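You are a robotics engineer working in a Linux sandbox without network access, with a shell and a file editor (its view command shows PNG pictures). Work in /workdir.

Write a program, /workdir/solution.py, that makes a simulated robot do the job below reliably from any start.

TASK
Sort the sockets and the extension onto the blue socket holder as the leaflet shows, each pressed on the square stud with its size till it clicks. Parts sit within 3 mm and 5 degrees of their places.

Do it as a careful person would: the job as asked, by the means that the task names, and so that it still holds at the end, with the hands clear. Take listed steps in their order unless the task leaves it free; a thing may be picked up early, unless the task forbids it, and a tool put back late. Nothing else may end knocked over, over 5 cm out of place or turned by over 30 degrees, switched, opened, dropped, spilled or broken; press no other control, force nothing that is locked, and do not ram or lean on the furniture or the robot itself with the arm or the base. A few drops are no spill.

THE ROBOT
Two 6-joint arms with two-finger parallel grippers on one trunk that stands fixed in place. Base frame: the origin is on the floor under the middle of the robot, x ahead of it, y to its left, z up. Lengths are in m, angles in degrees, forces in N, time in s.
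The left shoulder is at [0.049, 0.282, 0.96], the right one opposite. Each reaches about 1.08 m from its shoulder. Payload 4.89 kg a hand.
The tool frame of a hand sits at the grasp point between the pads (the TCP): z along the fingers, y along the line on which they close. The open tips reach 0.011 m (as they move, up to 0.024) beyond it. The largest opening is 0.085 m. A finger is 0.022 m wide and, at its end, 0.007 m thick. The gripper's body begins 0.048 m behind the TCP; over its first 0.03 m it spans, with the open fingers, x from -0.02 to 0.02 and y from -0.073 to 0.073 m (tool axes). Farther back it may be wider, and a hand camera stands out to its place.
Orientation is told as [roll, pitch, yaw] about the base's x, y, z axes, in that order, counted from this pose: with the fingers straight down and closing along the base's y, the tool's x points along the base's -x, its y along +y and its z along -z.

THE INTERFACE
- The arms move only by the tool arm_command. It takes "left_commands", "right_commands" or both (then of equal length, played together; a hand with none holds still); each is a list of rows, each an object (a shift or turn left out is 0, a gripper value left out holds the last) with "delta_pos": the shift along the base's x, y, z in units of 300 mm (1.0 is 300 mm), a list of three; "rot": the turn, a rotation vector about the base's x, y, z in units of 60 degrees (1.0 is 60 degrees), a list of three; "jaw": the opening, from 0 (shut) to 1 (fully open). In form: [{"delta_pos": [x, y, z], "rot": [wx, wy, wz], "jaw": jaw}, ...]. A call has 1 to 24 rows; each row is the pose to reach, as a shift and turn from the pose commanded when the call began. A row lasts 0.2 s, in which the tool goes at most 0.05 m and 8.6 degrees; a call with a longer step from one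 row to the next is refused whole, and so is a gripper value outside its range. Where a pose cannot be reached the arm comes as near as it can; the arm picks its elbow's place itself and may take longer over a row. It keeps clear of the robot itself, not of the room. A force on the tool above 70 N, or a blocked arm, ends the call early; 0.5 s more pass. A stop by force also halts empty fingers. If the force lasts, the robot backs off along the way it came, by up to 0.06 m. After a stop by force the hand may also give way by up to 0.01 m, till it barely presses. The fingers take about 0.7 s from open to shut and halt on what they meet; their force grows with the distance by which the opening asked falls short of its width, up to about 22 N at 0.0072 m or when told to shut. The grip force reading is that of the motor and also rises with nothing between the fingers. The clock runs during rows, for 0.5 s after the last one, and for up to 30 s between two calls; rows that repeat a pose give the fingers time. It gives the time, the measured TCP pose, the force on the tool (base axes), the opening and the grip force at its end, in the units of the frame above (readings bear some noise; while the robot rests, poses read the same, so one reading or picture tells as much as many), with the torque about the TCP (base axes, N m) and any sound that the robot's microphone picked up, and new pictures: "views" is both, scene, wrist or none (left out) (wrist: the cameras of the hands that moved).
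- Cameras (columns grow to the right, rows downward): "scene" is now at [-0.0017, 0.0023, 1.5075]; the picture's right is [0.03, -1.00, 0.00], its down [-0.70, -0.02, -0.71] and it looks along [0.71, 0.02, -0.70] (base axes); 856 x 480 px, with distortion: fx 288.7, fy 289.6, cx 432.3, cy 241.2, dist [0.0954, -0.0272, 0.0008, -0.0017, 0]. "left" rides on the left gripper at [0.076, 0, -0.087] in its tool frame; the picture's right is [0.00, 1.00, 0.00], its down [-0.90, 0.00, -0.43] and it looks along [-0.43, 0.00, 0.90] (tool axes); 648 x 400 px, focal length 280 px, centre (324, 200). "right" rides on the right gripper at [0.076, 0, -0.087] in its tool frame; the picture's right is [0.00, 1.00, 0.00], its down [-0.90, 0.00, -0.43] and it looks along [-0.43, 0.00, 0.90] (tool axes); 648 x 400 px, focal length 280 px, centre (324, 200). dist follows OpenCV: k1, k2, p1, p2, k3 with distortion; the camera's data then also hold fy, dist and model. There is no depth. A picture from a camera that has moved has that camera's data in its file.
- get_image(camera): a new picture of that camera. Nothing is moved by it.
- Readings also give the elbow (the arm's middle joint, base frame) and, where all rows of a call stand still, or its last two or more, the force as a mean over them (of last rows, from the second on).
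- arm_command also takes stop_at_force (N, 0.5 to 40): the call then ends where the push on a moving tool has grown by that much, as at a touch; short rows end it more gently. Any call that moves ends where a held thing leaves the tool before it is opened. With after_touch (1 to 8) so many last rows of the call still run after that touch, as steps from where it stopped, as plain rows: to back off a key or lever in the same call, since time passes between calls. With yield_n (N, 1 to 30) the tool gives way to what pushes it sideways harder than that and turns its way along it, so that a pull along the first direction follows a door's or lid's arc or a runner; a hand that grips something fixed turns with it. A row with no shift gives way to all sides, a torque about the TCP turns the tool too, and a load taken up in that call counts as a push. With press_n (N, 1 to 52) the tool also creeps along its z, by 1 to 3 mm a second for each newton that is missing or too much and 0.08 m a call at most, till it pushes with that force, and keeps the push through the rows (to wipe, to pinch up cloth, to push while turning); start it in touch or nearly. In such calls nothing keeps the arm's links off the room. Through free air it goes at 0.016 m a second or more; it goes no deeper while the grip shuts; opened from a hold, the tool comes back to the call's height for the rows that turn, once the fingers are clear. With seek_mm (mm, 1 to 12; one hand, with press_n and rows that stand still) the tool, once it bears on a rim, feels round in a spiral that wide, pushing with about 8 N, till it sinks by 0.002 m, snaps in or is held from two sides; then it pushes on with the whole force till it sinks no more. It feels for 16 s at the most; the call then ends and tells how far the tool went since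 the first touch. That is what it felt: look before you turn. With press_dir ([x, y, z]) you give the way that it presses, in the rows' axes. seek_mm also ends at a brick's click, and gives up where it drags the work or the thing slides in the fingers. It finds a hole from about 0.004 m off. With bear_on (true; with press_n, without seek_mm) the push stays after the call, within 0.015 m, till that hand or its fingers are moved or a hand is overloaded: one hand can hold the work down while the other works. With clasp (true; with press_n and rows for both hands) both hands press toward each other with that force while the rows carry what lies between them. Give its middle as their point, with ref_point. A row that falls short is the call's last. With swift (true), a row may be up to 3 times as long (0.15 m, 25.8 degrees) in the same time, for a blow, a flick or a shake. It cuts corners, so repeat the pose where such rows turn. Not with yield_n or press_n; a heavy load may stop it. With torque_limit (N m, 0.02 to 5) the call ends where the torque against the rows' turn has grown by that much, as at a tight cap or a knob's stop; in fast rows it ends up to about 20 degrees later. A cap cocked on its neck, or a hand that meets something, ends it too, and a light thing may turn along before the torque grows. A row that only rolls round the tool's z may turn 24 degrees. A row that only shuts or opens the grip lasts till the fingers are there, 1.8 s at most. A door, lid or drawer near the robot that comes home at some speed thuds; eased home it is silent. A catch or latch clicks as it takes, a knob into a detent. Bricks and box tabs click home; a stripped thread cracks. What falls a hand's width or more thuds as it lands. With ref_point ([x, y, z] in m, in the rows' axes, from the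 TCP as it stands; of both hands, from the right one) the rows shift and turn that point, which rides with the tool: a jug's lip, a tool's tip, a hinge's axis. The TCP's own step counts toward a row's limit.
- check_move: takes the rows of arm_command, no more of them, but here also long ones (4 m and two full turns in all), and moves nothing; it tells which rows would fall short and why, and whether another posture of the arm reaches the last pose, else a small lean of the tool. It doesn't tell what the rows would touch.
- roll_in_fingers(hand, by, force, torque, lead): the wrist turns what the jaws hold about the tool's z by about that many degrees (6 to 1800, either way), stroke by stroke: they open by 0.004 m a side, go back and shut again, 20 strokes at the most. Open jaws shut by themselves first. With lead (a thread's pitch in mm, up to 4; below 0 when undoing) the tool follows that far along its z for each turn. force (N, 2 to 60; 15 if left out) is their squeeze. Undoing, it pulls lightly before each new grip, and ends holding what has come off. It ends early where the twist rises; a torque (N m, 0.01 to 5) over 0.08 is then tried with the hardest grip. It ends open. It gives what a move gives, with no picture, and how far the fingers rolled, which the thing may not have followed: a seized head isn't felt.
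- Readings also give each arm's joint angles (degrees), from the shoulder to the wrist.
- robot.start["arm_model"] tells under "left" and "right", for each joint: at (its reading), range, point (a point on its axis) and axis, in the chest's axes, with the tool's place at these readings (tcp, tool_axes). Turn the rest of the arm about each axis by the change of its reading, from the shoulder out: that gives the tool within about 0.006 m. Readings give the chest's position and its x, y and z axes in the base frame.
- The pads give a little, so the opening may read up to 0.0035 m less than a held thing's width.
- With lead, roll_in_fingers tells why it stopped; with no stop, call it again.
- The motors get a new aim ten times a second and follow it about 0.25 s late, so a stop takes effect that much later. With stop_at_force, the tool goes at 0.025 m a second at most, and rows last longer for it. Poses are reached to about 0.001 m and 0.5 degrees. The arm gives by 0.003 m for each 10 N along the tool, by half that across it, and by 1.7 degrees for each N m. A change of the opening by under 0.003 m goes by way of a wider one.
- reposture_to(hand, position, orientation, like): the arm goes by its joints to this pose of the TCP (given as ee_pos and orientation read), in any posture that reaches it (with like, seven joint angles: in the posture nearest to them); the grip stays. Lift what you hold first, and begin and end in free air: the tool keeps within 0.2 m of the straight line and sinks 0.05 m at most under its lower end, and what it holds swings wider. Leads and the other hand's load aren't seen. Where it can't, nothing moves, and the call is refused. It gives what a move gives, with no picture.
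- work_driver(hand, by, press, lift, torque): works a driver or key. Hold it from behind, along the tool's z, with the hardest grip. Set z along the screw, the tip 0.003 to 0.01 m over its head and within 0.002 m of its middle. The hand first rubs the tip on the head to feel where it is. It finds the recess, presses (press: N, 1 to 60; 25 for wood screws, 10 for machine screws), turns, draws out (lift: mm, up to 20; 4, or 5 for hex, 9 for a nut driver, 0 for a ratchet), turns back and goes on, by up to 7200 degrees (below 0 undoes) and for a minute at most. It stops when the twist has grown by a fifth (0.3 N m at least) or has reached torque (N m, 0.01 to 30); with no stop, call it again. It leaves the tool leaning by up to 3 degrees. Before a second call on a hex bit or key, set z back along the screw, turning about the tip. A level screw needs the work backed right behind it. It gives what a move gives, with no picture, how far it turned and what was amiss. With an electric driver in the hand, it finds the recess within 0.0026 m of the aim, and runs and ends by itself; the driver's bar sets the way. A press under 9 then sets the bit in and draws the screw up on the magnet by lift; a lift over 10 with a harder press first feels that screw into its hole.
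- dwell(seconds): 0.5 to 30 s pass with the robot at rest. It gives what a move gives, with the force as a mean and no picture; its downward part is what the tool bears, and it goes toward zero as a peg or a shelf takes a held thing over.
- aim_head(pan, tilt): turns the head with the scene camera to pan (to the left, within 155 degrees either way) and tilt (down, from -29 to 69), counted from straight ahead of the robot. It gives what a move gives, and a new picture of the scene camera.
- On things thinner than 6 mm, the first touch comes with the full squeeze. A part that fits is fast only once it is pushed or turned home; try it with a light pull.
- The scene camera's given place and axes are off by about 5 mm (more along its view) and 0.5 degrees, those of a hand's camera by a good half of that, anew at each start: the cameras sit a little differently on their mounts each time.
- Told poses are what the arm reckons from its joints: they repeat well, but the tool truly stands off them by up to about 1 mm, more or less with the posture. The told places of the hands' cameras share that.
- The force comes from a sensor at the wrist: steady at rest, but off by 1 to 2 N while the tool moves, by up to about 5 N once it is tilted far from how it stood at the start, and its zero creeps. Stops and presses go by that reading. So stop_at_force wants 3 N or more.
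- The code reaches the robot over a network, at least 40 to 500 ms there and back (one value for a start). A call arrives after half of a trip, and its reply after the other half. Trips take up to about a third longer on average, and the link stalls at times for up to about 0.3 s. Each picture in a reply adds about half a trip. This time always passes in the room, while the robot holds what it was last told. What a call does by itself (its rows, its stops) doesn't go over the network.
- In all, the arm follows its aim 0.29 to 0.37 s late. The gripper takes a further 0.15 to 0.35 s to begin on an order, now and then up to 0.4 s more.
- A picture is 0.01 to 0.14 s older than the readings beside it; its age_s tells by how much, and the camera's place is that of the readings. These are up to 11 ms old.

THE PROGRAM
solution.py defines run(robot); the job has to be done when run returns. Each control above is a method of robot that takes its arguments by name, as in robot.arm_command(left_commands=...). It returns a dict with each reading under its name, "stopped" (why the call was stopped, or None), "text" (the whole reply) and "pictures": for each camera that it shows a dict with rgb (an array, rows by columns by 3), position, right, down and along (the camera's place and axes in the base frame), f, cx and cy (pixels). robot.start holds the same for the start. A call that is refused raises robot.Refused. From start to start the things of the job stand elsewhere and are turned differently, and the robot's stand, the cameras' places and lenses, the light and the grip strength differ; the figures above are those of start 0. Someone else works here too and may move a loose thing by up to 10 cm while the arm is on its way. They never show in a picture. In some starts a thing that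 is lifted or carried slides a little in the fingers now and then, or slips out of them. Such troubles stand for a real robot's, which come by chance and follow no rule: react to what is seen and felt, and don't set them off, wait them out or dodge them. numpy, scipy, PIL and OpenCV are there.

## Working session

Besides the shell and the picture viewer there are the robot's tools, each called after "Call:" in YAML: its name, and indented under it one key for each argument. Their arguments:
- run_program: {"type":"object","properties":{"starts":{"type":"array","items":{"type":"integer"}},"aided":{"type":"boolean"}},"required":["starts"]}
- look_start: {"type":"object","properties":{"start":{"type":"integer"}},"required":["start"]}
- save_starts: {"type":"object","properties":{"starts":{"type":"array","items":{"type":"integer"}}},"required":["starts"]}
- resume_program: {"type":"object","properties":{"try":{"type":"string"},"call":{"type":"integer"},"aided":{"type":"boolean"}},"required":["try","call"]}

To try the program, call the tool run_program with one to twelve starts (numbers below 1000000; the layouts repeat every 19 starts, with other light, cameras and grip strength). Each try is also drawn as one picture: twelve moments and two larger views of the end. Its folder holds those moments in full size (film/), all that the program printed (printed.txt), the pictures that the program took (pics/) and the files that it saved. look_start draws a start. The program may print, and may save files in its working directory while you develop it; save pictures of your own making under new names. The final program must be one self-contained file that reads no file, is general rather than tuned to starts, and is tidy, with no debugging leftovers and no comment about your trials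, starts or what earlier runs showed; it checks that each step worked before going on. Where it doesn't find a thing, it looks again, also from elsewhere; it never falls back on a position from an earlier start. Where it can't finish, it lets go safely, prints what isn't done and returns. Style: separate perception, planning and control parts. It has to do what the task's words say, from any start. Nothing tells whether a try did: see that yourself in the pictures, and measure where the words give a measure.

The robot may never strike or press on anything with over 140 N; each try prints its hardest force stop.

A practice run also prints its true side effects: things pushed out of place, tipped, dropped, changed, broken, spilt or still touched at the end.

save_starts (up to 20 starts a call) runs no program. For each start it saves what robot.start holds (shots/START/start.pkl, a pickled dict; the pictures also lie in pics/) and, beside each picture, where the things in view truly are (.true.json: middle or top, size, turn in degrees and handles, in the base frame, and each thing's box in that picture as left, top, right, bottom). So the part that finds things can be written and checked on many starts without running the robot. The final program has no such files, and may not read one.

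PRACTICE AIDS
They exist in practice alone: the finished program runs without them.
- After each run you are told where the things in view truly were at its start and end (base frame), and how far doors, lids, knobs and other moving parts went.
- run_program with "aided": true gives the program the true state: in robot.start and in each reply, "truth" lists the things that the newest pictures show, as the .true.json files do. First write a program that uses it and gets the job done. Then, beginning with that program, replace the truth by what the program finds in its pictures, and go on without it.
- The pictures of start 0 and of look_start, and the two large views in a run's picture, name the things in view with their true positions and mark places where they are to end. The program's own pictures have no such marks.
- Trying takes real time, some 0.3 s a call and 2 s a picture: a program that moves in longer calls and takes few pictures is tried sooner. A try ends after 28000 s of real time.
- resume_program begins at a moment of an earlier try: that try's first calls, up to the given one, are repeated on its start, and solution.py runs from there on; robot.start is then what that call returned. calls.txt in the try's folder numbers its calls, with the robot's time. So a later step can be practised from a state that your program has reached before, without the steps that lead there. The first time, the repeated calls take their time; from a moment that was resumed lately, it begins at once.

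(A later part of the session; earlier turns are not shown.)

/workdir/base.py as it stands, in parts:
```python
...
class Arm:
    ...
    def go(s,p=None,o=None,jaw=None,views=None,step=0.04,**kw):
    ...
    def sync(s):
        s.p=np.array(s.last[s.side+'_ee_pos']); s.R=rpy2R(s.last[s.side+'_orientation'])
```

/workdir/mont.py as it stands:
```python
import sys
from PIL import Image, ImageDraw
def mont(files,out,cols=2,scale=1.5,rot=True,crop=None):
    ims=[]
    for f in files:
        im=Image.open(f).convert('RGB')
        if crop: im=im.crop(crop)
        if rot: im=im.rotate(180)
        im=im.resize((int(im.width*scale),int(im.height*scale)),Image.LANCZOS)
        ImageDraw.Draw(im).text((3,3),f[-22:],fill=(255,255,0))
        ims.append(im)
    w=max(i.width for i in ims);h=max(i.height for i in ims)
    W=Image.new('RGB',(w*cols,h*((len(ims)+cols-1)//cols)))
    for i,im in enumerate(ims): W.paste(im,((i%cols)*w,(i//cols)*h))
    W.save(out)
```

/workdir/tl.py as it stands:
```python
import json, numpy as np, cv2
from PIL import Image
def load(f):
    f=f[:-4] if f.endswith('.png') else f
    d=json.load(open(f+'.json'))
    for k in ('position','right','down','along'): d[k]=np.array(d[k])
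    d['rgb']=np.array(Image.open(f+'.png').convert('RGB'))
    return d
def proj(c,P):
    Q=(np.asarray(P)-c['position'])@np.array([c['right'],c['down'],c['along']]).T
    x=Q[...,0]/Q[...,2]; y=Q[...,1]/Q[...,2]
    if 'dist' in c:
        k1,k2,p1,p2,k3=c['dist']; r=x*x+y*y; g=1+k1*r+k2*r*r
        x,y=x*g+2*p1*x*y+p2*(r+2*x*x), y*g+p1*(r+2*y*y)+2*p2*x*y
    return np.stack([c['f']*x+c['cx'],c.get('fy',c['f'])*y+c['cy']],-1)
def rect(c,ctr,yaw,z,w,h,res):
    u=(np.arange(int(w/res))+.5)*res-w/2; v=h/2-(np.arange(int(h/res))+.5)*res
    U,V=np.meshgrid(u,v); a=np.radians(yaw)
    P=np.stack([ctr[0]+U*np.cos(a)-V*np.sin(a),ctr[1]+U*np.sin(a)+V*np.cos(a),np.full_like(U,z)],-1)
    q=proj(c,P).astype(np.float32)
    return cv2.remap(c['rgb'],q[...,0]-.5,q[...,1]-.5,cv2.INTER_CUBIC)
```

View /workdir/pics/a.png

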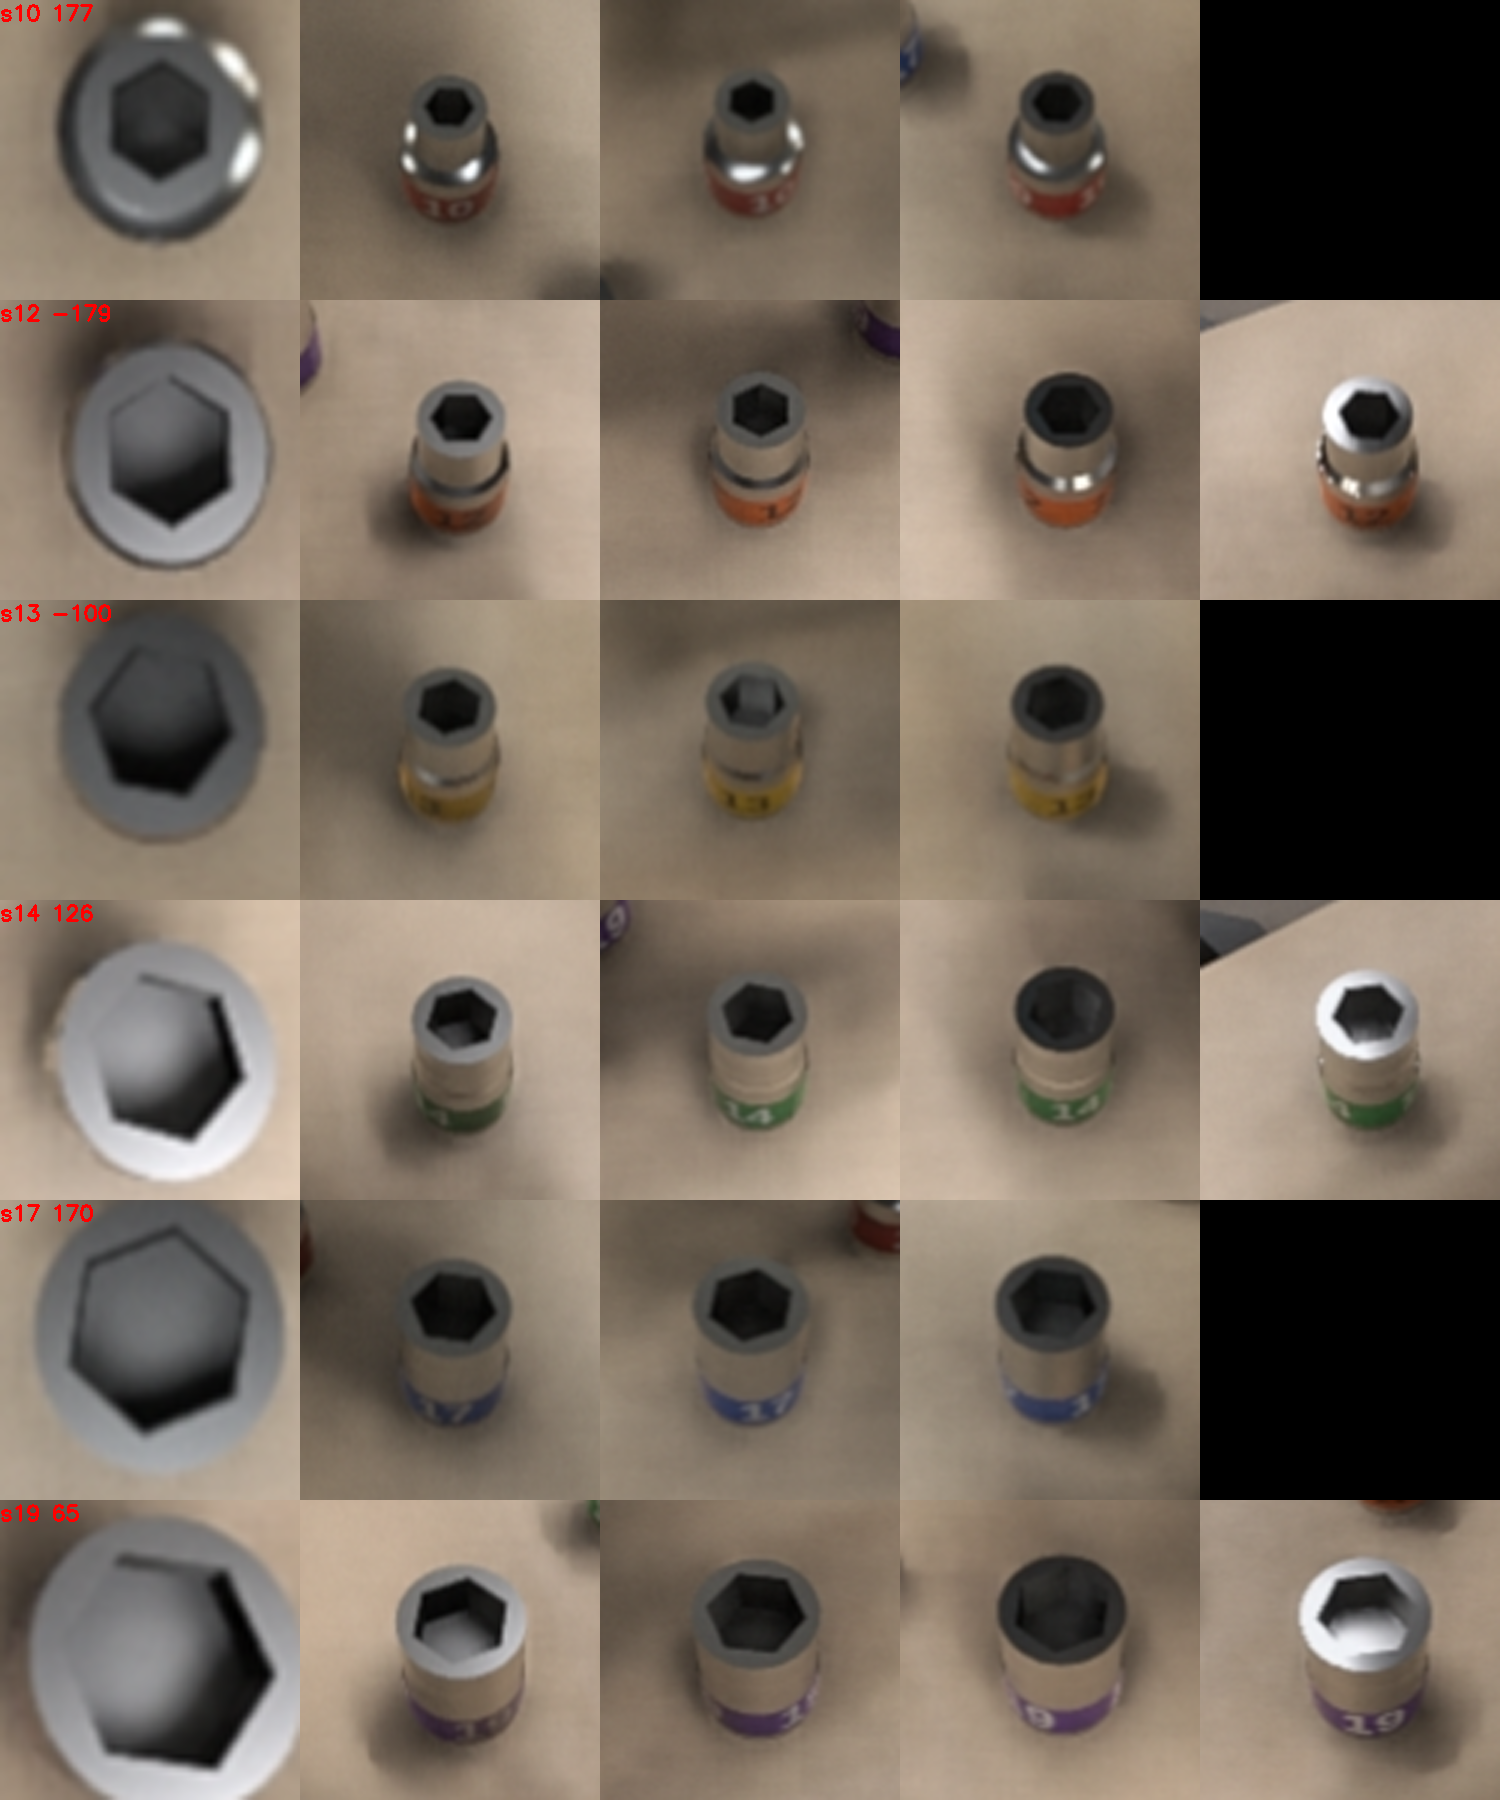

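View /workdir/pics/b.png

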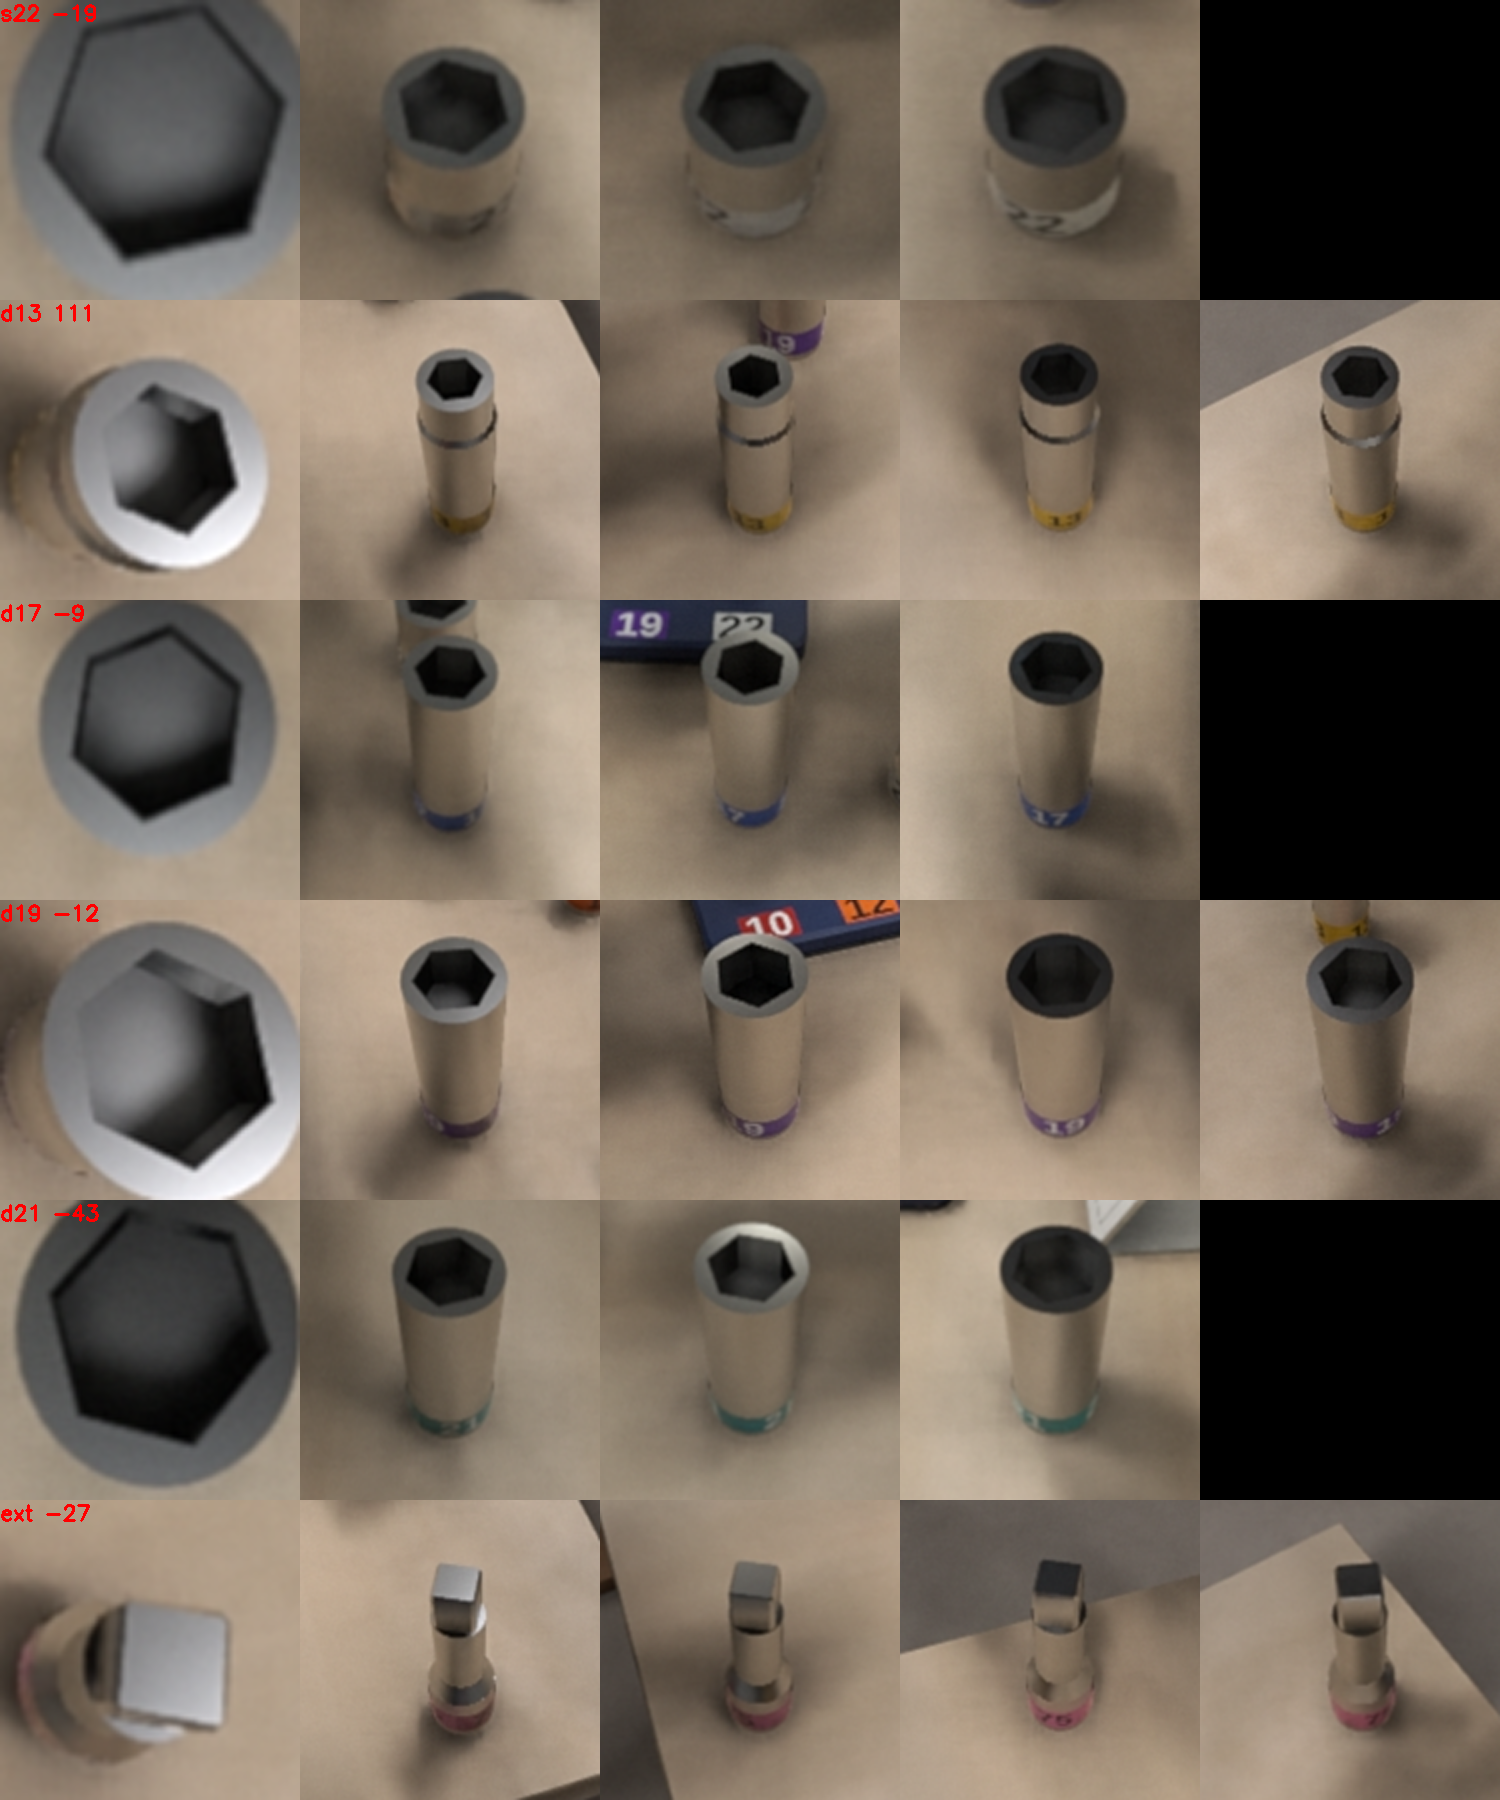

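```bash
cd /workdir; cat base.py > solution.py; cat >> solution.py <<'E'
def show(tag,r,side='left'):
    ex=[l for l in r['text'].split('\n') if not l.startswith(('left_','right_','chest','head','time','left joints'))]
    print(tag,'t',r['time'],r[side+'_ee_pos'],r[side+'_orientation'],'F',r[side+'_wrist_force'],'T',r[side+'_ft_torque'],'w',r[side+'_gripper_width'],r[side+'_grasp_force'],r['stopped'],ex)
def run(robot):
    L=Arm(robot,'left'); Rr=Arm(robot,'right')
    Rr.go([0.55,-0.45,1.05])
    a=np.radians(-92.4); u=np.array([np.cos(a),np.sin(a)]); v=np.array([-u[1],u[0]])
    st=np.array([.694,.046])-.126*u+.042*v
    L.go([.496,.246,.87],[0,0,11.7],jaw=.55)
    show('down',L.go([.496,.246,.805],views='wrist'))
    show('grip',L.go(jaw=0,views='wrist'))
    show('lift',L.go([.496,.246,.90],views='wrist'))
    L.go([*st,.90],[0,0,18.3])
    show('hover',L.go([*st,.838],views='wrist'))
    for yaw in (18.3,8.3,-1.7,-11.7):
        L.go([*st,.838],[0,0,yaw])
        show('touch %g'%yaw,L.go([*st,.812],step=.003,stop_at_force=5,views='wrist'))
    r=robot.arm_command(left_commands=[{}]*12,press_n=30,views='wrist'); show('press',r)
    print(r['text']); print(r.keys())
    L.last=r; L.sync()
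    show('open',L.go(jaw=.5))
    show('up',L.go([*st,.88],views='wrist'))
E
```

```text
(no output)
```

Call:
run_program:
  starts: [4]

```text
start 4: the program ran to its end; ended at 34 s after 18 calls; force stops 0; side effects: none; picture: runs/005_start4/film.png
truly, at the start (base frame, m): socket holder middle [0.694, 0.046, 0.753], turned -92.0 degrees; banded short socket middle [0.577, -0.269, 0.759], turned 177.0 degrees; banded short socket middle [0.486, 0.122, 0.759], turned -179.0 degrees; banded short socket middle [0.659, -0.24, 0.759], turned -100.0 degrees; banded short socket middle [0.477, 0.04, 0.759], turned 126.0 degrees; banded short socket middle [0.528, -0.23, 0.759], turned 170.0 degrees; banded short socket middle [0.538, 0.081, 0.759], turned 65.0 degrees; banded short socket middle [0.567, -0.156, 0.759], turned -19.0 degrees; banded deep socket middle [0.496, 0.246, 0.778], turned 111.0 degrees; banded deep socket middle [0.561, -0.087, 0.778], turned -9.0 degrees; banded deep socket middle [0.574, 0.208, 0.778], turned -12.0 degrees; banded deep socket middle [0.796, -0.215, 0.778], turned -43.0 degrees; banded short extension middle [0.504, 0.378, 0.777], turned -27.0 degrees; maxi fuse middle [0.704, -0.48, 0.765], turned -90.0 degrees; maxi fuse middle [0.658, -0.48, 0.765], turned -90.0 degrees; maxi fuse middle [0.612, -0.48, 0.765], turned -90.0 degrees
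truly, at the end (base frame, m): socket holder middle [0.694, 0.047, 0.753], turned -92.0 degrees; banded short socket middle [0.577, -0.269, 0.759], turned 177.0 degrees; banded short socket middle [0.486, 0.122, 0.759], turned -179.0 degrees; banded short socket middle [0.659, -0.24, 0.759], turned -100.0 degrees; banded short socket middle [0.477, 0.04, 0.759], turned 126.0 degrees; banded short socket middle [0.528, -0.23, 0.759], turned 170.0 degrees; banded short socket middle [0.538, 0.081, 0.759], turned 65.0 degrees; banded short socket middle [0.567, -0.156, 0.759], turned -19.0 degrees; banded deep socket middle [0.741, 0.169, 0.795], turned 88.0 degrees; banded deep socket middle [0.561, -0.087, 0.778], turned -9.0 degrees; banded deep socket middle [0.574, 0.208, 0.778], turned -12.0 degrees; banded deep socket middle [0.796, -0.215, 0.778], turned -43.0 degrees; banded short extension middle [0.504, 0.378, 0.777], turned -27.0 degrees; socket set leaflet middle [0.898, 0.072, 0.873], turned -87.0 degrees; maxi fuse middle [0.566, -0.48, 0.765], turned -90.0 degrees; maxi fuse middle [0.612, -0.48, 0.765], turned -90.0 degrees
 much as was asked; the commanded pose now lies on the row's line, as far along as the tool got"]
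STOP stopped in row 5 (left hand): the force on the tool changed by as much as was asked; the commanded pose now lies on the row's line, as far along as the tool got
touch -11.7 t 26.4 [0.7403, 0.1693, 0.8299] [-0.3, -0.1, -11.6] F [0.0, -2.5, -1.9] T [-0.16, 0.05, 0.0] w 0.0229 44.4 stopped in row 5 (left hand): the force on the tool changed by as much as was asked; the commanded pose now lies on the row's line, as far along as the tool got ["stopped in row 5 (left hand): the force on the tool changed by as much as was asked; the commanded pose now lies on the row's line, as far along as the tool got"]
press t 29.5 [0.7408, 0.1688, 0.8203] [-0.2, -0.3, -11.6] F [-8.1, -0.2, 27.0] T [-0.18, 0.21, -0.03] w 0.0226 44.9 None ['heard: snap']
time: 29.5
left_ee_pos: [0.7408, 0.1688, 0.8203]
left_orientation: [-0.2, -0.3, -11.6]
left_wrist_force: [-8.1, -0.2, 27.0]
left_mean force: [-6.76, -1.09, 21.58]
left_ft_torque: [-0.18, 0.21, -0.03]
left_gripper_width: 0.0226
left_grasp_force: 44.9
left_joint angles: [9.5, 42.0, 0.0, 81.2, 123.5, 89.8, -2.1]
left_elbow: [0.3389, 0.366, 1.2761]
right_ee_pos: [0.549, -0.4501, 1.0502]
right_orientation: [0.0, -0.1, 0.0]
right_wrist_force: [-0.5, -0.1, 0.6]
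right_mean force: [-0.38, -0.26, 0.75]
right_ft_torque: [0.02, -0.05, 0.02]
right_gripper_width: 0.0851
right_grasp_force: 0.1
right_joint angles: [-19.3, -1.2, 0.0, 104.9, 103.8, 90.0, -19.3]
right_elbow: [0.054, -0.4098, 1.385]
left joints allow a turn about the tool's z of: [170.0, -170.0]
chest position: [-0.0009, -0.0003, 0.96]
chest axes: [[1.0, 0.0, 0.0009], [0.0, 1.0, 0.0002], [-0.0009, -0.0002, 1.0]]
head pan, tilt: [2.4, 49.4]
heard: snap
dict_keys(['stopped', 'text', 'time', 'left_ee_pos', 'left_orientation', 'left_wrist_force', 'left_mean force', 'left_ft_torque', 'left_gripper_width', 'left_grasp_force', 'left_joint angles', 'left_elbow', 'right_ee_pos', 'right_orientation', 'right_wrist_force', 'right_mean force', 'right_ft_torque', 'right_gripper_width', 'right_grasp_force', 'right_joint angles', 'right_elbow', "left joints allow a turn about the tool's z of", 'chest position', 'chest axes', 'head pan, tilt', 'heard', 'pictures'])
open t 32.3 [0.741, 0.1688, 0.8205] [-0.2, -0.3, -11.6] F [-0.1, 0.0, 0.5] T [0.0, -0.01, 0.0] w 0.0429 0.0 None []
up t 33.8 [0.7405, 0.1708, 0.8655] [-0.2, -0.3, -11.6] F [-0.2, 0.0, 0.2] T [-0.01, -0.01, -0.01] w 0.0429 0.0 None []
```

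```bash
cd /workdir; cut -c1-260 runs/005_start4/printed.txt | head -16; python3 -c "
from mont import *
import glob
F=sorted(glob.glob('runs/005_start4/pics/*_left.png'))[1:]
print(F)
mont(F[:4]+F[-3:],'pics/a.png',cols=3,scale=1.0)
"
```

```text
down t 6.1 [0.4961, 0.2458, 0.8047] [0.1, 0.1, 11.7] F [0.0, 0.4, 0.1] T [-0.05, -0.01, -0.01] w 0.0474 0.1 None []
grip t 8.1 [0.496, 0.2458, 0.8048] [0.1, 0.0, 11.7] F [-0.2, 0.2, 0.4] T [-0.04, 0.0, 0.01] w 0.0229 45.0 None []
lift t 9.8 [0.4956, 0.246, 0.9004] [0.1, 0.1, 11.7] F [-0.4, -0.5, -2.0] T [0.06, -0.04, -0.02] w 0.0229 44.5 None []
hover t 13.9 [0.7414, 0.1701, 0.8378] [-0.2, 0.1, 18.0] F [0.5, -0.2, -1.8] T [0.03, 0.07, 0.02] w 0.0229 44.9 None []
STOP stopped in row 5 (left hand): the force on the tool changed by as much as was asked; the commanded pose now lies on the row's line, as far along as the tool got
touch 18.3 t 16.9 [0.7416, 0.1703, 0.8317] [-0.2, 0.1, 18.0] F [0.6, 0.5, 0.0] T [-0.08, 0.08, -0.01] w 0.0229 44.7 stopped in row 5 (left hand): the force on the tool changed by as much as was asked; the commanded pose now lies on the row's line, as far along
STOP stopped in row 5 (left hand): the force on the tool changed by as much as was asked; the commanded pose now lies on the row's line, as far along as the tool got
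touch 8.3 t 20.0 [0.7406, 0.1697, 0.8317] [0.2, 0.0, 8.6] F [-0.1, 0.1, -0.1] T [0.0, -0.02, 0.02] w 0.0229 44.3 stopped in row 5 (left hand): the force on the tool changed by as much as was asked; the commanded pose now lies on the row's line, as far along as
STOP stopped in row 5 (left hand): the force on the tool changed by as much as was asked; the commanded pose now lies on the row's line, as far along as the tool got
touch -1.7 t 23.1 [0.7418, 0.1706, 0.8318] [0.1, 0.0, -1.7] F [0.0, 0.3, 0.1] T [-0.03, -0.04, 0.01] w 0.0229 44.7 stopped in row 5 (left hand): the force on the tool changed by as much as was asked; the commanded pose now lies on the row's line, as far along 
STOP stopped in row 5 (left hand): the force on the tool changed by as much as was asked; the commanded pose now lies on the row's line, as far along as the tool got
touch -11.7 t 26.4 [0.7403, 0.1693, 0.8299] [-0.3, -0.1, -11.6] F [0.0, -2.5, -1.9] T [-0.16, 0.05, 0.0] w 0.0229 44.4 stopped in row 5 (left hand): the force on the tool changed by as much as was asked; the commanded pose now lies on the row's line, as far al
press t 29.5 [0.7408, 0.1688, 0.8203] [-0.2, -0.3, -11.6] F [-8.1, -0.2, 27.0] T [-0.18, 0.21, -0.03] w 0.0226 44.9 None ['heard: snap']
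time: 29.5
left_ee_pos: [0.7408, 0.1688, 0.8203]
left_orientation: [-0.2, -0.3, -11.6]
['runs/005_start4/pics/003_left.png', 'runs/005_start4/pics/005_left.png', 'runs/005_start4/pics/006_left.png', 'runs/005_start4/pics/009_left.png', 'runs/005_start4/pics/011_left.png', 'runs/005_start4/pics/014_left.png', 'runs/005_start4/pics/016_left.png', 'runs/005_start4/pics/019_left.png', 'runs/005_start4/pics/020_left.png', 'runs/005_start4/pics/023_left.png']
```

View /workdir/pics/a.png

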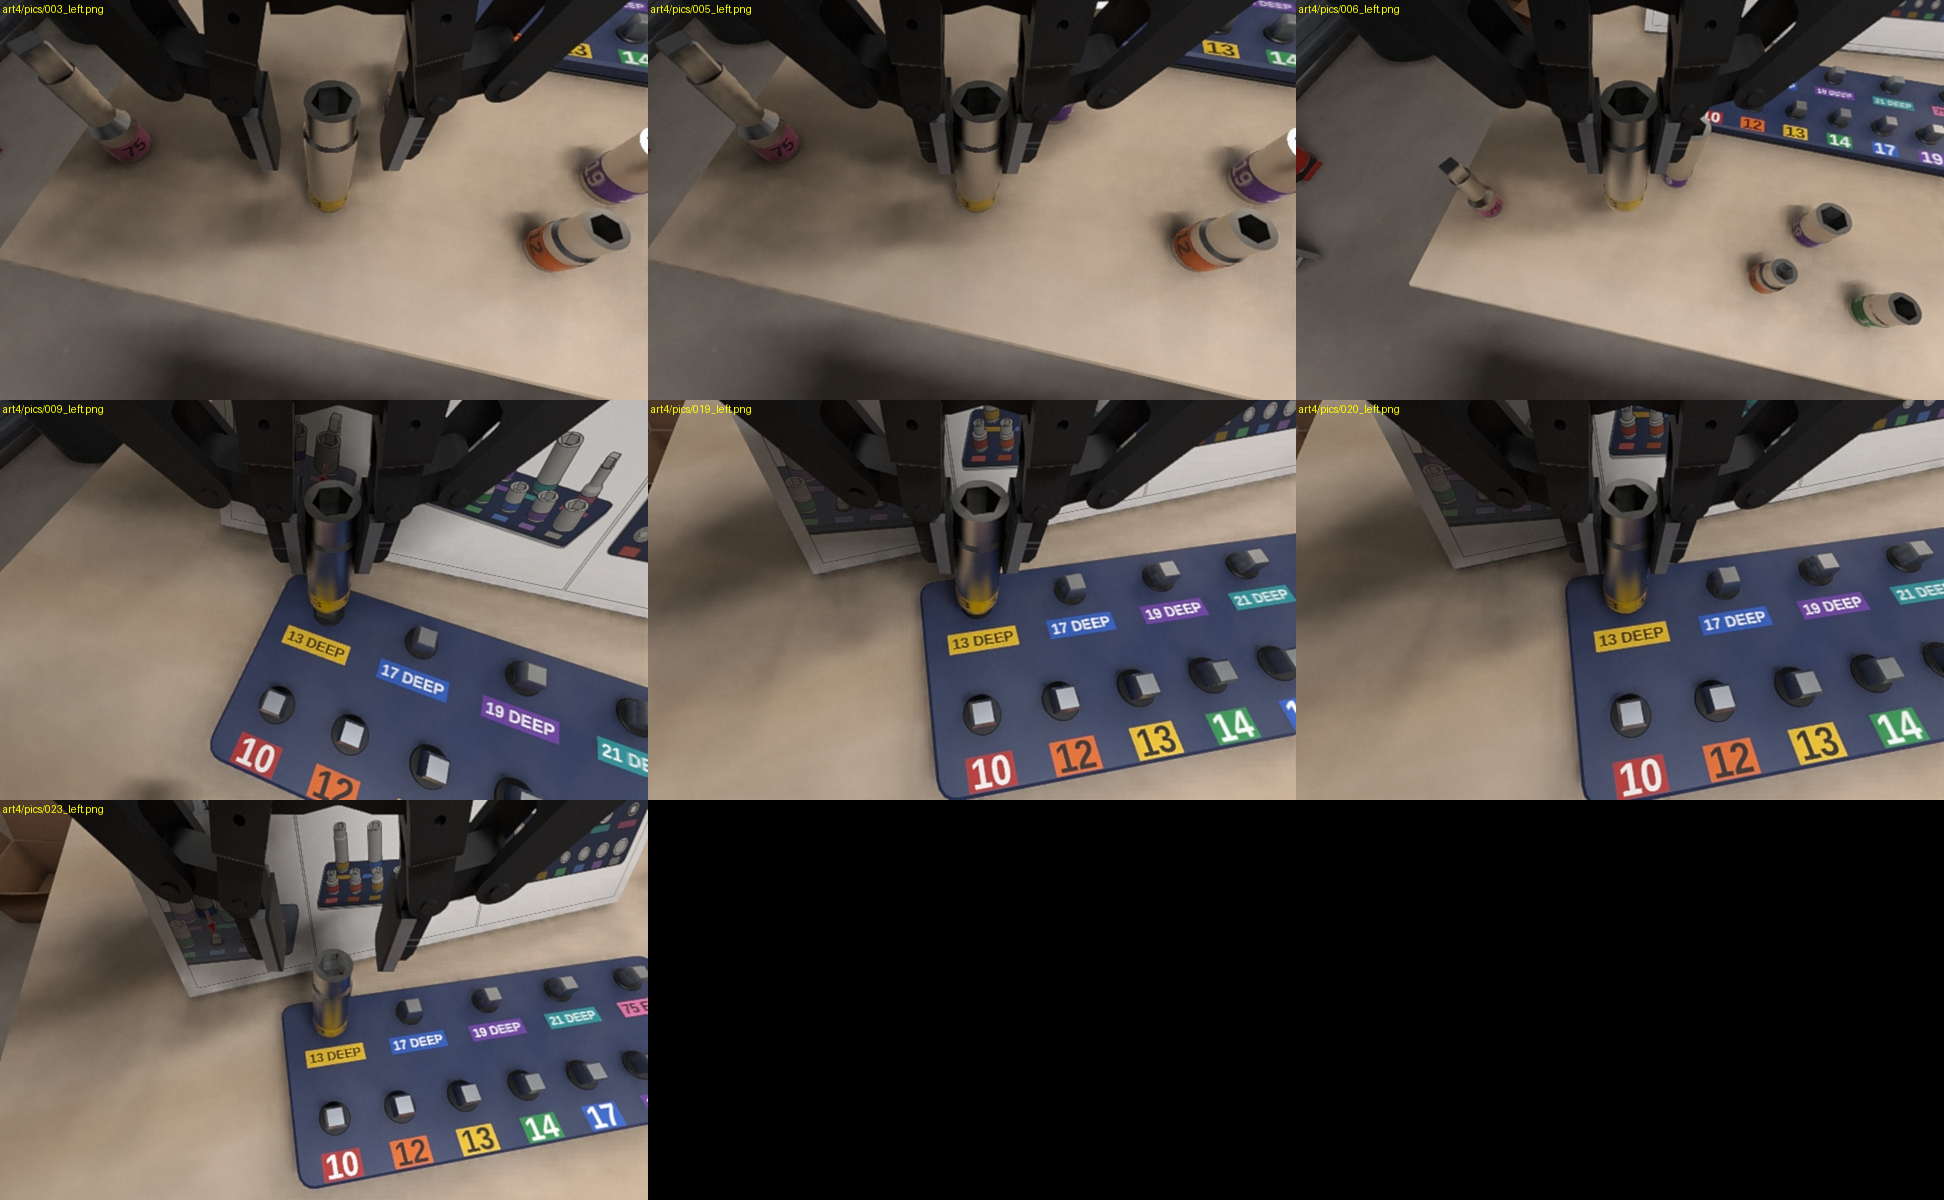

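```bash
cd /workdir; cat base.py > solution.py; cat >> solution.py <<'E'
def show(tag,r,side='left'):
    print(tag,'t',r['time'],r[side+'_ee_pos'],r[side+'_orientation'],'F',r[side+'_wrist_force'],'w',r[side+'_gripper_width'],r[side+'_grasp_force'],r['stopped'])
def run(robot):
    L=Arm(robot,'left'); Rr=Arm(robot,'right')
    Rr.go([0.62,-0.12,0.93],[0,0,90])
    show('a',L.go([.62,.04,1.05],[0,-60,-90],views='wrist'))
    for j in (.5,.3):
        show('j',Rr.go(jaw=j),'right'); robot.get_image('left')
    Rr.go(None,[0,0,0]); robot.get_image('left')
    Rr.go([.55,-.45,1.05])
    L.go([.7,.2,.9],[0,0,0])
    rng=np.random.default_rng(0)
    for k in range(6):
        tgt=np.array([.7,.2,.86])+rng.uniform(-.04,.04,3); o=[0,0,rng.uniform(-60,60)]
        cmd=tgt.copy(); out=[]
        for it in range(5):
            r=L.go(cmd,o); e=np.array(r['left_ee_pos'])-tgt; cmd=cmd-e
            out.append((np.round(e*1000,1).tolist(),np.round(np.array(r['left_orientation'])-o,1).tolist()))
        print(out)
        out=[]
        for it in range(4):
            cmd=cmd-[0,0,.004];tgt=tgt-[0,0,.004]
            r=L.go(cmd,o); e=np.array(r['left_ee_pos'])-tgt
            out.append((np.round(e*1000,1).tolist(),np.round(np.array(r['left_orientation'])-o,1).tolist()))
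        print('   down',out)
    for t in r['truth'] if 'truth' in r else []: print(t)
E
```

```text
(no output)
```

Call:
run_program:
  starts: [4]
  aided: true

```text
start 4: the program crashed; ended at 9 s after 3 calls; force stops 0; side effects: none; picture: runs/006_start4/film.png
truly, at the start (base frame, m): socket holder middle [0.694, 0.046, 0.753], turned -92.0 degrees; banded short socket middle [0.577, -0.269, 0.759], turned 177.0 degrees; banded short socket middle [0.486, 0.122, 0.759], turned -179.0 degrees; banded short socket middle [0.659, -0.24, 0.759], turned -100.0 degrees; banded short socket middle [0.477, 0.04, 0.759], turned 126.0 degrees; banded short socket middle [0.528, -0.23, 0.759], turned 170.0 degrees; banded short socket middle [0.538, 0.081, 0.759], turned 65.0 degrees; banded short socket middle [0.567, -0.156, 0.759], turned -19.0 degrees; banded deep socket middle [0.496, 0.246, 0.778], turned 111.0 degrees; banded deep socket middle [0.561, -0.087, 0.778], turned -9.0 degrees; banded deep socket middle [0.574, 0.208, 0.778], turned -12.0 degrees; banded deep socket middle [0.796, -0.215, 0.778], turned -43.0 degrees; banded short extension middle [0.504, 0.378, 0.777], turned -27.0 degrees; maxi fuse middle [0.704, -0.48, 0.765], turned -90.0 degrees; maxi fuse middle [0.658, -0.48, 0.765], turned -90.0 degrees; maxi fuse middle [0.612, -0.48, 0.765], turned -90.0 degrees
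truly, at the end (base frame, m): socket holder middle [0.694, 0.046, 0.753], turned -92.0 degrees; banded short socket middle [0.577, -0.269, 0.759], turned 177.0 degrees; banded short socket middle [0.486, 0.122, 0.759], turned -179.0 degrees; banded short socket middle [0.659, -0.24, 0.759], turned -100.0 degrees; banded short socket middle [0.477, 0.04, 0.759], turned 126.0 degrees; banded short socket middle [0.528, -0.23, 0.759], turned 170.0 degrees; banded short socket middle [0.538, 0.081, 0.759], turned 65.0 degrees; banded short socket middle [0.567, -0.156, 0.759], turned -19.0 degrees; banded deep socket middle [0.496, 0.246, 0.778], turned 111.0 degrees; banded deep socket middle [0.561, -0.087, 0.778], turned -9.0 degrees; banded deep socket middle [0.574, 0.208, 0.778], turned -12.0 degrees; banded deep socket middle [0.796, -0.215, 0.778], turned -43.0 degrees; banded short extension middle [0.504, 0.378, 0.777], turned -27.0 degrees; socket set leaflet middle [0.898, 0.072, 0.873], turned -87.0 degrees; maxi fuse middle [0.612, -0.48, 0.765], turned -90.0 degrees; maxi fuse middle [0.658, -0.48, 0.765], turned -90.0 degrees
a t 7.4 [0.6198, 0.04, 1.05] [-0.5, -59.9, -89.5] F [2.3, -1.4, 0.2] w 0.0851 0.2 None
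j t 9.4 [0.6196, -0.12, 0.9296] [-0.1, 0.0, 89.9] F [0.0, -0.1, 0.6] w 0.0422 0.0 None
Traceback (most recent call last):
  File "solution.py", line 36, in run
    show('j',Rr.go(jaw=j),'right'); robot.get_image('left')
                                    ~~~~~~~~~~~~~~~^^^^^^^^
TypeError: Robot.__getattr__.<locals>.call() takes 0 positional arguments but 1 was given
```

```bash
cd /workdir; sed -i "s/get_image('left')/get_image(camera='left')/g" solution.py
```

```text
(no output)
```

Call:
run_program:
  starts: [4]
  aided: true

```text
start 4: the program ran to its end; ended at 99 s after 64 calls; force stops 0; side effects: none; picture: runs/007_start4/film.png
truly, at the start (base frame, m): socket holder middle [0.694, 0.046, 0.753], turned -92.0 degrees; banded short socket middle [0.577, -0.269, 0.759], turned 177.0 degrees; banded short socket middle [0.486, 0.122, 0.759], turned -179.0 degrees; banded short socket middle [0.659, -0.24, 0.759], turned -100.0 degrees; banded short socket middle [0.477, 0.04, 0.759], turned 126.0 degrees; banded short socket middle [0.528, -0.23, 0.759], turned 170.0 degrees; banded short socket middle [0.538, 0.081, 0.759], turned 65.0 degrees; banded short socket middle [0.567, -0.156, 0.759], turned -19.0 degrees; banded deep socket middle [0.496, 0.246, 0.778], turned 111.0 degrees; banded deep socket middle [0.561, -0.087, 0.778], turned -9.0 degrees; banded deep socket middle [0.574, 0.208, 0.778], turned -12.0 degrees; banded deep socket middle [0.796, -0.215, 0.778], turned -43.0 degrees; banded short extension middle [0.504, 0.378, 0.777], turned -27.0 degrees; maxi fuse middle [0.704, -0.48, 0.765], turned -90.0 degrees; maxi fuse middle [0.658, -0.48, 0.765], turned -90.0 degrees; maxi fuse middle [0.612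, -0.48, 0.765], turned -90.0 degrees
truly, at the end (base frame, m): socket holder middle [0.694, 0.046, 0.753], turned -92.0 degrees; banded short socket middle [0.577, -0.269, 0.759], turned 177.0 degrees; banded short socket middle [0.486, 0.122, 0.759], turned -179.0 degrees; banded short socket middle [0.659, -0.24, 0.759], turned -100.0 degrees; banded short socket middle [0.477, 0.04, 0.759], turned 126.0 degrees; banded short socket middle [0.528, -0.23, 0.759], turned 170.0 degrees; banded short socket middle [0.538, 0.081, 0.759], turned 65.0 degrees; banded short socket middle [0.567, -0.156, 0.759], turned -19.0 degrees; banded deep socket middle [0.496, 0.246, 0.778], turned 111.0 degrees; banded deep socket middle [0.561, -0.087, 0.778], turned -9.0 degrees; banded deep socket middle [0.574, 0.208, 0.778], turned -12.0 degrees; banded deep socket middle [0.796, -0.215, 0.778], turned -43.0 degrees; banded short extension middle [0.504, 0.378, 0.777], turned -27.0 degrees; socket set leaflet middle [0.898, 0.072, 0.873], turned -87.0 degrees; maxi fuse middle [0.566, -0.48, 0.765], turned -90.0 degrees; maxi fuse middle [0.612, -0.48, 0.765], turned -90.0 degrees
.0, 0.1, 0.0]), ([0.4, -0.4, 0.7], [0.0, 0.1, 0.0]), ([0.5, -0.5, 0.5], [0.0, 0.1, 0.0]), ([0.8, -0.5, 0.4], [0.0, 0.1, 0.0])]
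{'name': 'socket holder', 'centre': [0.694, 0.046, 0.753], 'size': [0.32, 0.124, 0.027], 'yaw': -92.0, 'tilt': 0, 'foot_top_z': [0.74, 0.767]}
{'name': 'banded short socket', 'centre': [0.577, -0.269, 0.759], 'size': [0.023, 0.023, 0.038], 'yaw': 177.0, 'tilt': 0, 'foot_top_z': [0.74, 0.778]}
{'name': 'banded short socket', 'centre': [0.486, 0.122, 0.759], 'size': [0.023, 0.023, 0.038], 'yaw': -179.0, 'tilt': 0, 'foot_top_z': [0.74, 0.778]}
{'name': 'banded short socket', 'centre': [0.659, -0.24, 0.759], 'size': [0.023, 0.023, 0.038], 'yaw': -100.0, 'tilt': 0, 'foot_top_z': [0.74, 0.778]}
{'name': 'banded short socket', 'centre': [0.477, 0.04, 0.759], 'size': [0.023, 0.023, 0.038], 'yaw': 126.0, 'tilt': 0, 'foot_top_z': [0.74, 0.778]}
{'name': 'banded short socket', 'centre': [0.528, -0.23, 0.759], 'size': [0.025, 0.025, 0.038], 'yaw': 170.0, 'tilt': 0, 'foot_top_z': [0.74, 0.778]}
{'name': 'banded short socket', 'centre': [0.538, 0.081, 0.759], 'size': [0.028, 0.028, 0.038], 'yaw': 65.0, 'tilt': 0, 'foot_top_z': [0.74, 0.778]}
{'name': 'banded short socket', 'centre': [0.567, -0.156, 0.759], 'size': [0.032, 0.032, 0.038], 'yaw': -19.0, 'tilt': 0, 'foot_top_z': [0.74, 0.778]}
{'name': 'banded deep socket', 'centre': [0.496, 0.246, 0.778], 'size': [0.023, 0.023, 0.077], 'yaw': 111.0, 'tilt': 0, 'foot_top_z': [0.74, 0.817]}
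{'name': 'banded deep socket', 'centre': [0.561, -0.087, 0.778], 'size': [0.025, 0.025, 0.077], 'yaw': -9.0, 'tilt': 0, 'foot_top_z': [0.74, 0.817]}
{'name': 'banded deep socket', 'centre': [0.574, 0.208, 0.778], 'size': [0.028, 0.028, 0.077], 'yaw': -12.0, 'tilt': 0, 'foot_top_z': [0.74, 0.817]}
{'name': 'banded deep socket', 'centre': [0.796, -0.215, 0.778], 'size': [0.03, 0.03, 0.077], 'yaw': -43.0, 'tilt': 0, 'foot_top_z': [0.74, 0.817]}
{'name': 'banded short extension', 'centre': [0.504, 0.378, 0.777], 'size': [0.023, 0.023, 0.075], 'yaw': -27.0, 'tilt': 0, 'foot_top_z': [0.74, 0.815]}
{'name': 'socket set leaflet', 'centre': [0.898, 0.072, 0.873], 'size': [0.42, 0.193, 0.265], 'yaw': -87.0, 'tilt': 0, 'foot_top_z': [0.74, 1.005]}
{'name': 'maxi fuse', 'centre': [0.566, -0.48, 0.765], 'size': [0.029, 0.009, 0.034], 'yaw': -90.0, 'tilt': 0, 'foot_top_z': [0.747, 0.782]}
{'name': 'maxi fuse', 'centre': [0.612, -0.48, 0.765], 'size': [0.029, 0.009, 0.034], 'yaw': -90.0, 'tilt': 0, 'foot_top_z': [0.747, 0.782]}
```

```bash
cd /workdir; head -15 runs/007_start4/printed.txt | cut -c1-250; cat > hand.py <<'E'
from tl import *
import glob
F=sorted(glob.glob('runs/007_start4/pics/*_left.png'))[1:]
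ims=[]
for f in F:
    c=load(f)
    res=.0004; u=np.arange(-.11,.11,res); v=np.arange(.17,-.04,-res)
    U,V=np.meshgrid(u,v)
    P=np.stack([.6196+U,np.full_like(U,-.12),.9296+V],-1); q=proj(c,P).astype(np.float32)
    im=cv2.remap(c['rgb'],q[...,0]-.5,q[...,1]-.5,cv2.INTER_CUBIC)
    im=(255*(im/255.)**.5).astype(np.uint8)
    for x in np.arange(-.1,.101,.02):
        i=int((x+.11)/res); im[::4,i]=(255,0,0)
    for z in np.arange(-.02,.17,.02):
        i=int((.17-z)/res); im[i,::4]=(255,0,0); cv2.putText(im,'%d'%round(z*1000),(0,i),0,.5,(255,255,0))
    ims.append(im)
Image.fromarray(np.vstack([np.hstack(ims[:2]),np.hstack(ims[2:4])])).save('pics/a.png')
E
python3 hand.py
```

```text
a t 7.4 [0.6201, 0.0398, 1.0499] [-0.1, -60.0, -89.9] F [2.2, -1.5, 0.3] w 0.0851 0.2 None
j t 9.3 [0.6194, -0.1201, 0.9297] [0.2, -0.2, 89.9] F [0.0, 0.1, 0.4] w 0.0422 0.1 None
j t 11.2 [0.6194, -0.1201, 0.9297] [0.2, -0.2, 89.9] F [0.0, -0.2, 0.6] w 0.0252 0.0 None
[([0.2, 0.1, -0.1], [-0.2, 0.1, -0.1]), ([0.2, 0.2, 0.0], [-0.2, 0.1, -0.1]), ([0.2, 0.1, 0.0], [-0.2, 0.1, -0.1]), ([-0.8, -0.8, 0.0], [-0.2, 0.1, -0.1]), ([0.1, 0.1, -0.2], [-0.2, 0.1, -0.1])]
   down [([0.0, 0.1, 0.5], [-0.2, 0.1, -0.1]), ([-0.1, 0.1, 0.1], [-0.2, 0.1, -0.1]), ([0.2, 0.2, 0.1], [-0.2, 0.1, -0.1]), ([0.3, 0.1, 0.0], [-0.2, 0.1, -0.1])]
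[([0.1, -0.2, -0.1], [-0.1, 0.3, -0.0]), ([0.2, -0.2, -0.1], [-0.1, 0.3, -0.0]), ([0.0, 0.9, -0.1], [-0.1, 0.3, -0.0]), ([0.2, -0.3, -0.0], [-0.1, 0.3, -0.0]), ([0.2, -0.2, -0.0], [-0.1, 0.3, -0.0])]
   down [([-0.2, -0.2, 0.4], [-0.1, 0.3, -0.0]), ([-0.2, -0.2, 0.2], [-0.1, 0.3, -0.0]), ([-0.2, -0.2, 0.4], [-0.1, 0.3, -0.0]), ([-0.1, -0.3, 0.6], [-0.1, 0.3, -0.0])]
[([0.4, -0.0, -0.1], [0.0, -0.1, 0.2]), ([0.4, -0.0, 0.0], [0.0, -0.1, 0.2]), ([-0.5, 0.1, 0.0], [0.0, -0.1, 0.2]), ([0.6, 0.1, -0.3], [0.0, -0.1, 0.2]), ([-0.7, -0.1, -0.2], [0.0, -0.1, 0.2])]
   down [([0.2, 0.1, 0.2], [0.0, -0.1, 0.2]), ([0.2, 0.3, 0.5], [0.0, -0.1, 0.2]), ([0.1, -0.1, 0.4], [0.0, -0.1, 0.2]), ([0.2, -0.1, 0.9], [0.0, -0.1, 0.2])]
[([-0.1, 0.2, -0.1], [0.0, 0.1, -0.3]), ([0.9, 0.1, 0.1], [0.0, 0.1, -0.3]), ([-0.2, 0.1, -0.2], [0.0, 0.1, -0.3]), ([-0.2, 0.2, -0.2], [0.0, 0.1, -0.3]), ([0.0, -0.8, 0.0], [0.0, 0.1, -0.3])]
   down [([-0.1, 0.2, 1.0], [0.0, 0.1, -0.3]), ([-0.1, 0.3, 0.8], [0.0, 0.1, -0.3]), ([0.1, 0.0, 0.5], [0.0, 0.1, -0.3]), ([0.2, 0.1, 0.2], [0.0, 0.1, -0.3])]
[([0.1, 0.6, 0.7], [0.0, 0.1, 0.1]), ([0.0, -0.5, -0.4], [0.0, 0.1, -0.0]), ([0.0, -0.5, -0.4], [0.0, 0.1, -0.0]), ([0.2, 0.6, 0.8], [0.0, 0.1, -0.0]), ([0.2, -0.7, -0.7], [0.0, 0.1, -0.0])]
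   down [([0.1, 0.6, 0.4], [0.0, 0.1, -0.0]), ([0.0, 0.5, 0.2], [0.0, 0.1, -0.0]), ([0.1, 0.4, 0.2], [0.0, 0.1, -0.0]), ([0.0, 0.4, 0.2], [0.0, 0.1, -0.0])]
[([0.7, -0.2, 0.3], [0.0, 0.1, 0.0]), ([-0.4, -0.4, 0.4], [0.0, 0.1, 0.0]), ([0.8, 0.6, -0.5], [0.0, 0.1, 0.0]), ([-0.4, -0.3, 0.4], [0.0, 0.1, 0.0]), ([-0.4, 0.7, -0.8], [0.0, 0.1, 0.0])]
   down [([0.4, -0.4, 0.6], [0.0, 0.1, 0.0]), ([0.4, -0.4, 0.7], [0.0, 0.1, 0.0]), ([0.5, -0.5, 0.5], [0.0, 0.1, 0.0]), ([0.8, -0.5, 0.4], [0.0, 0.1, 0.0])]
```

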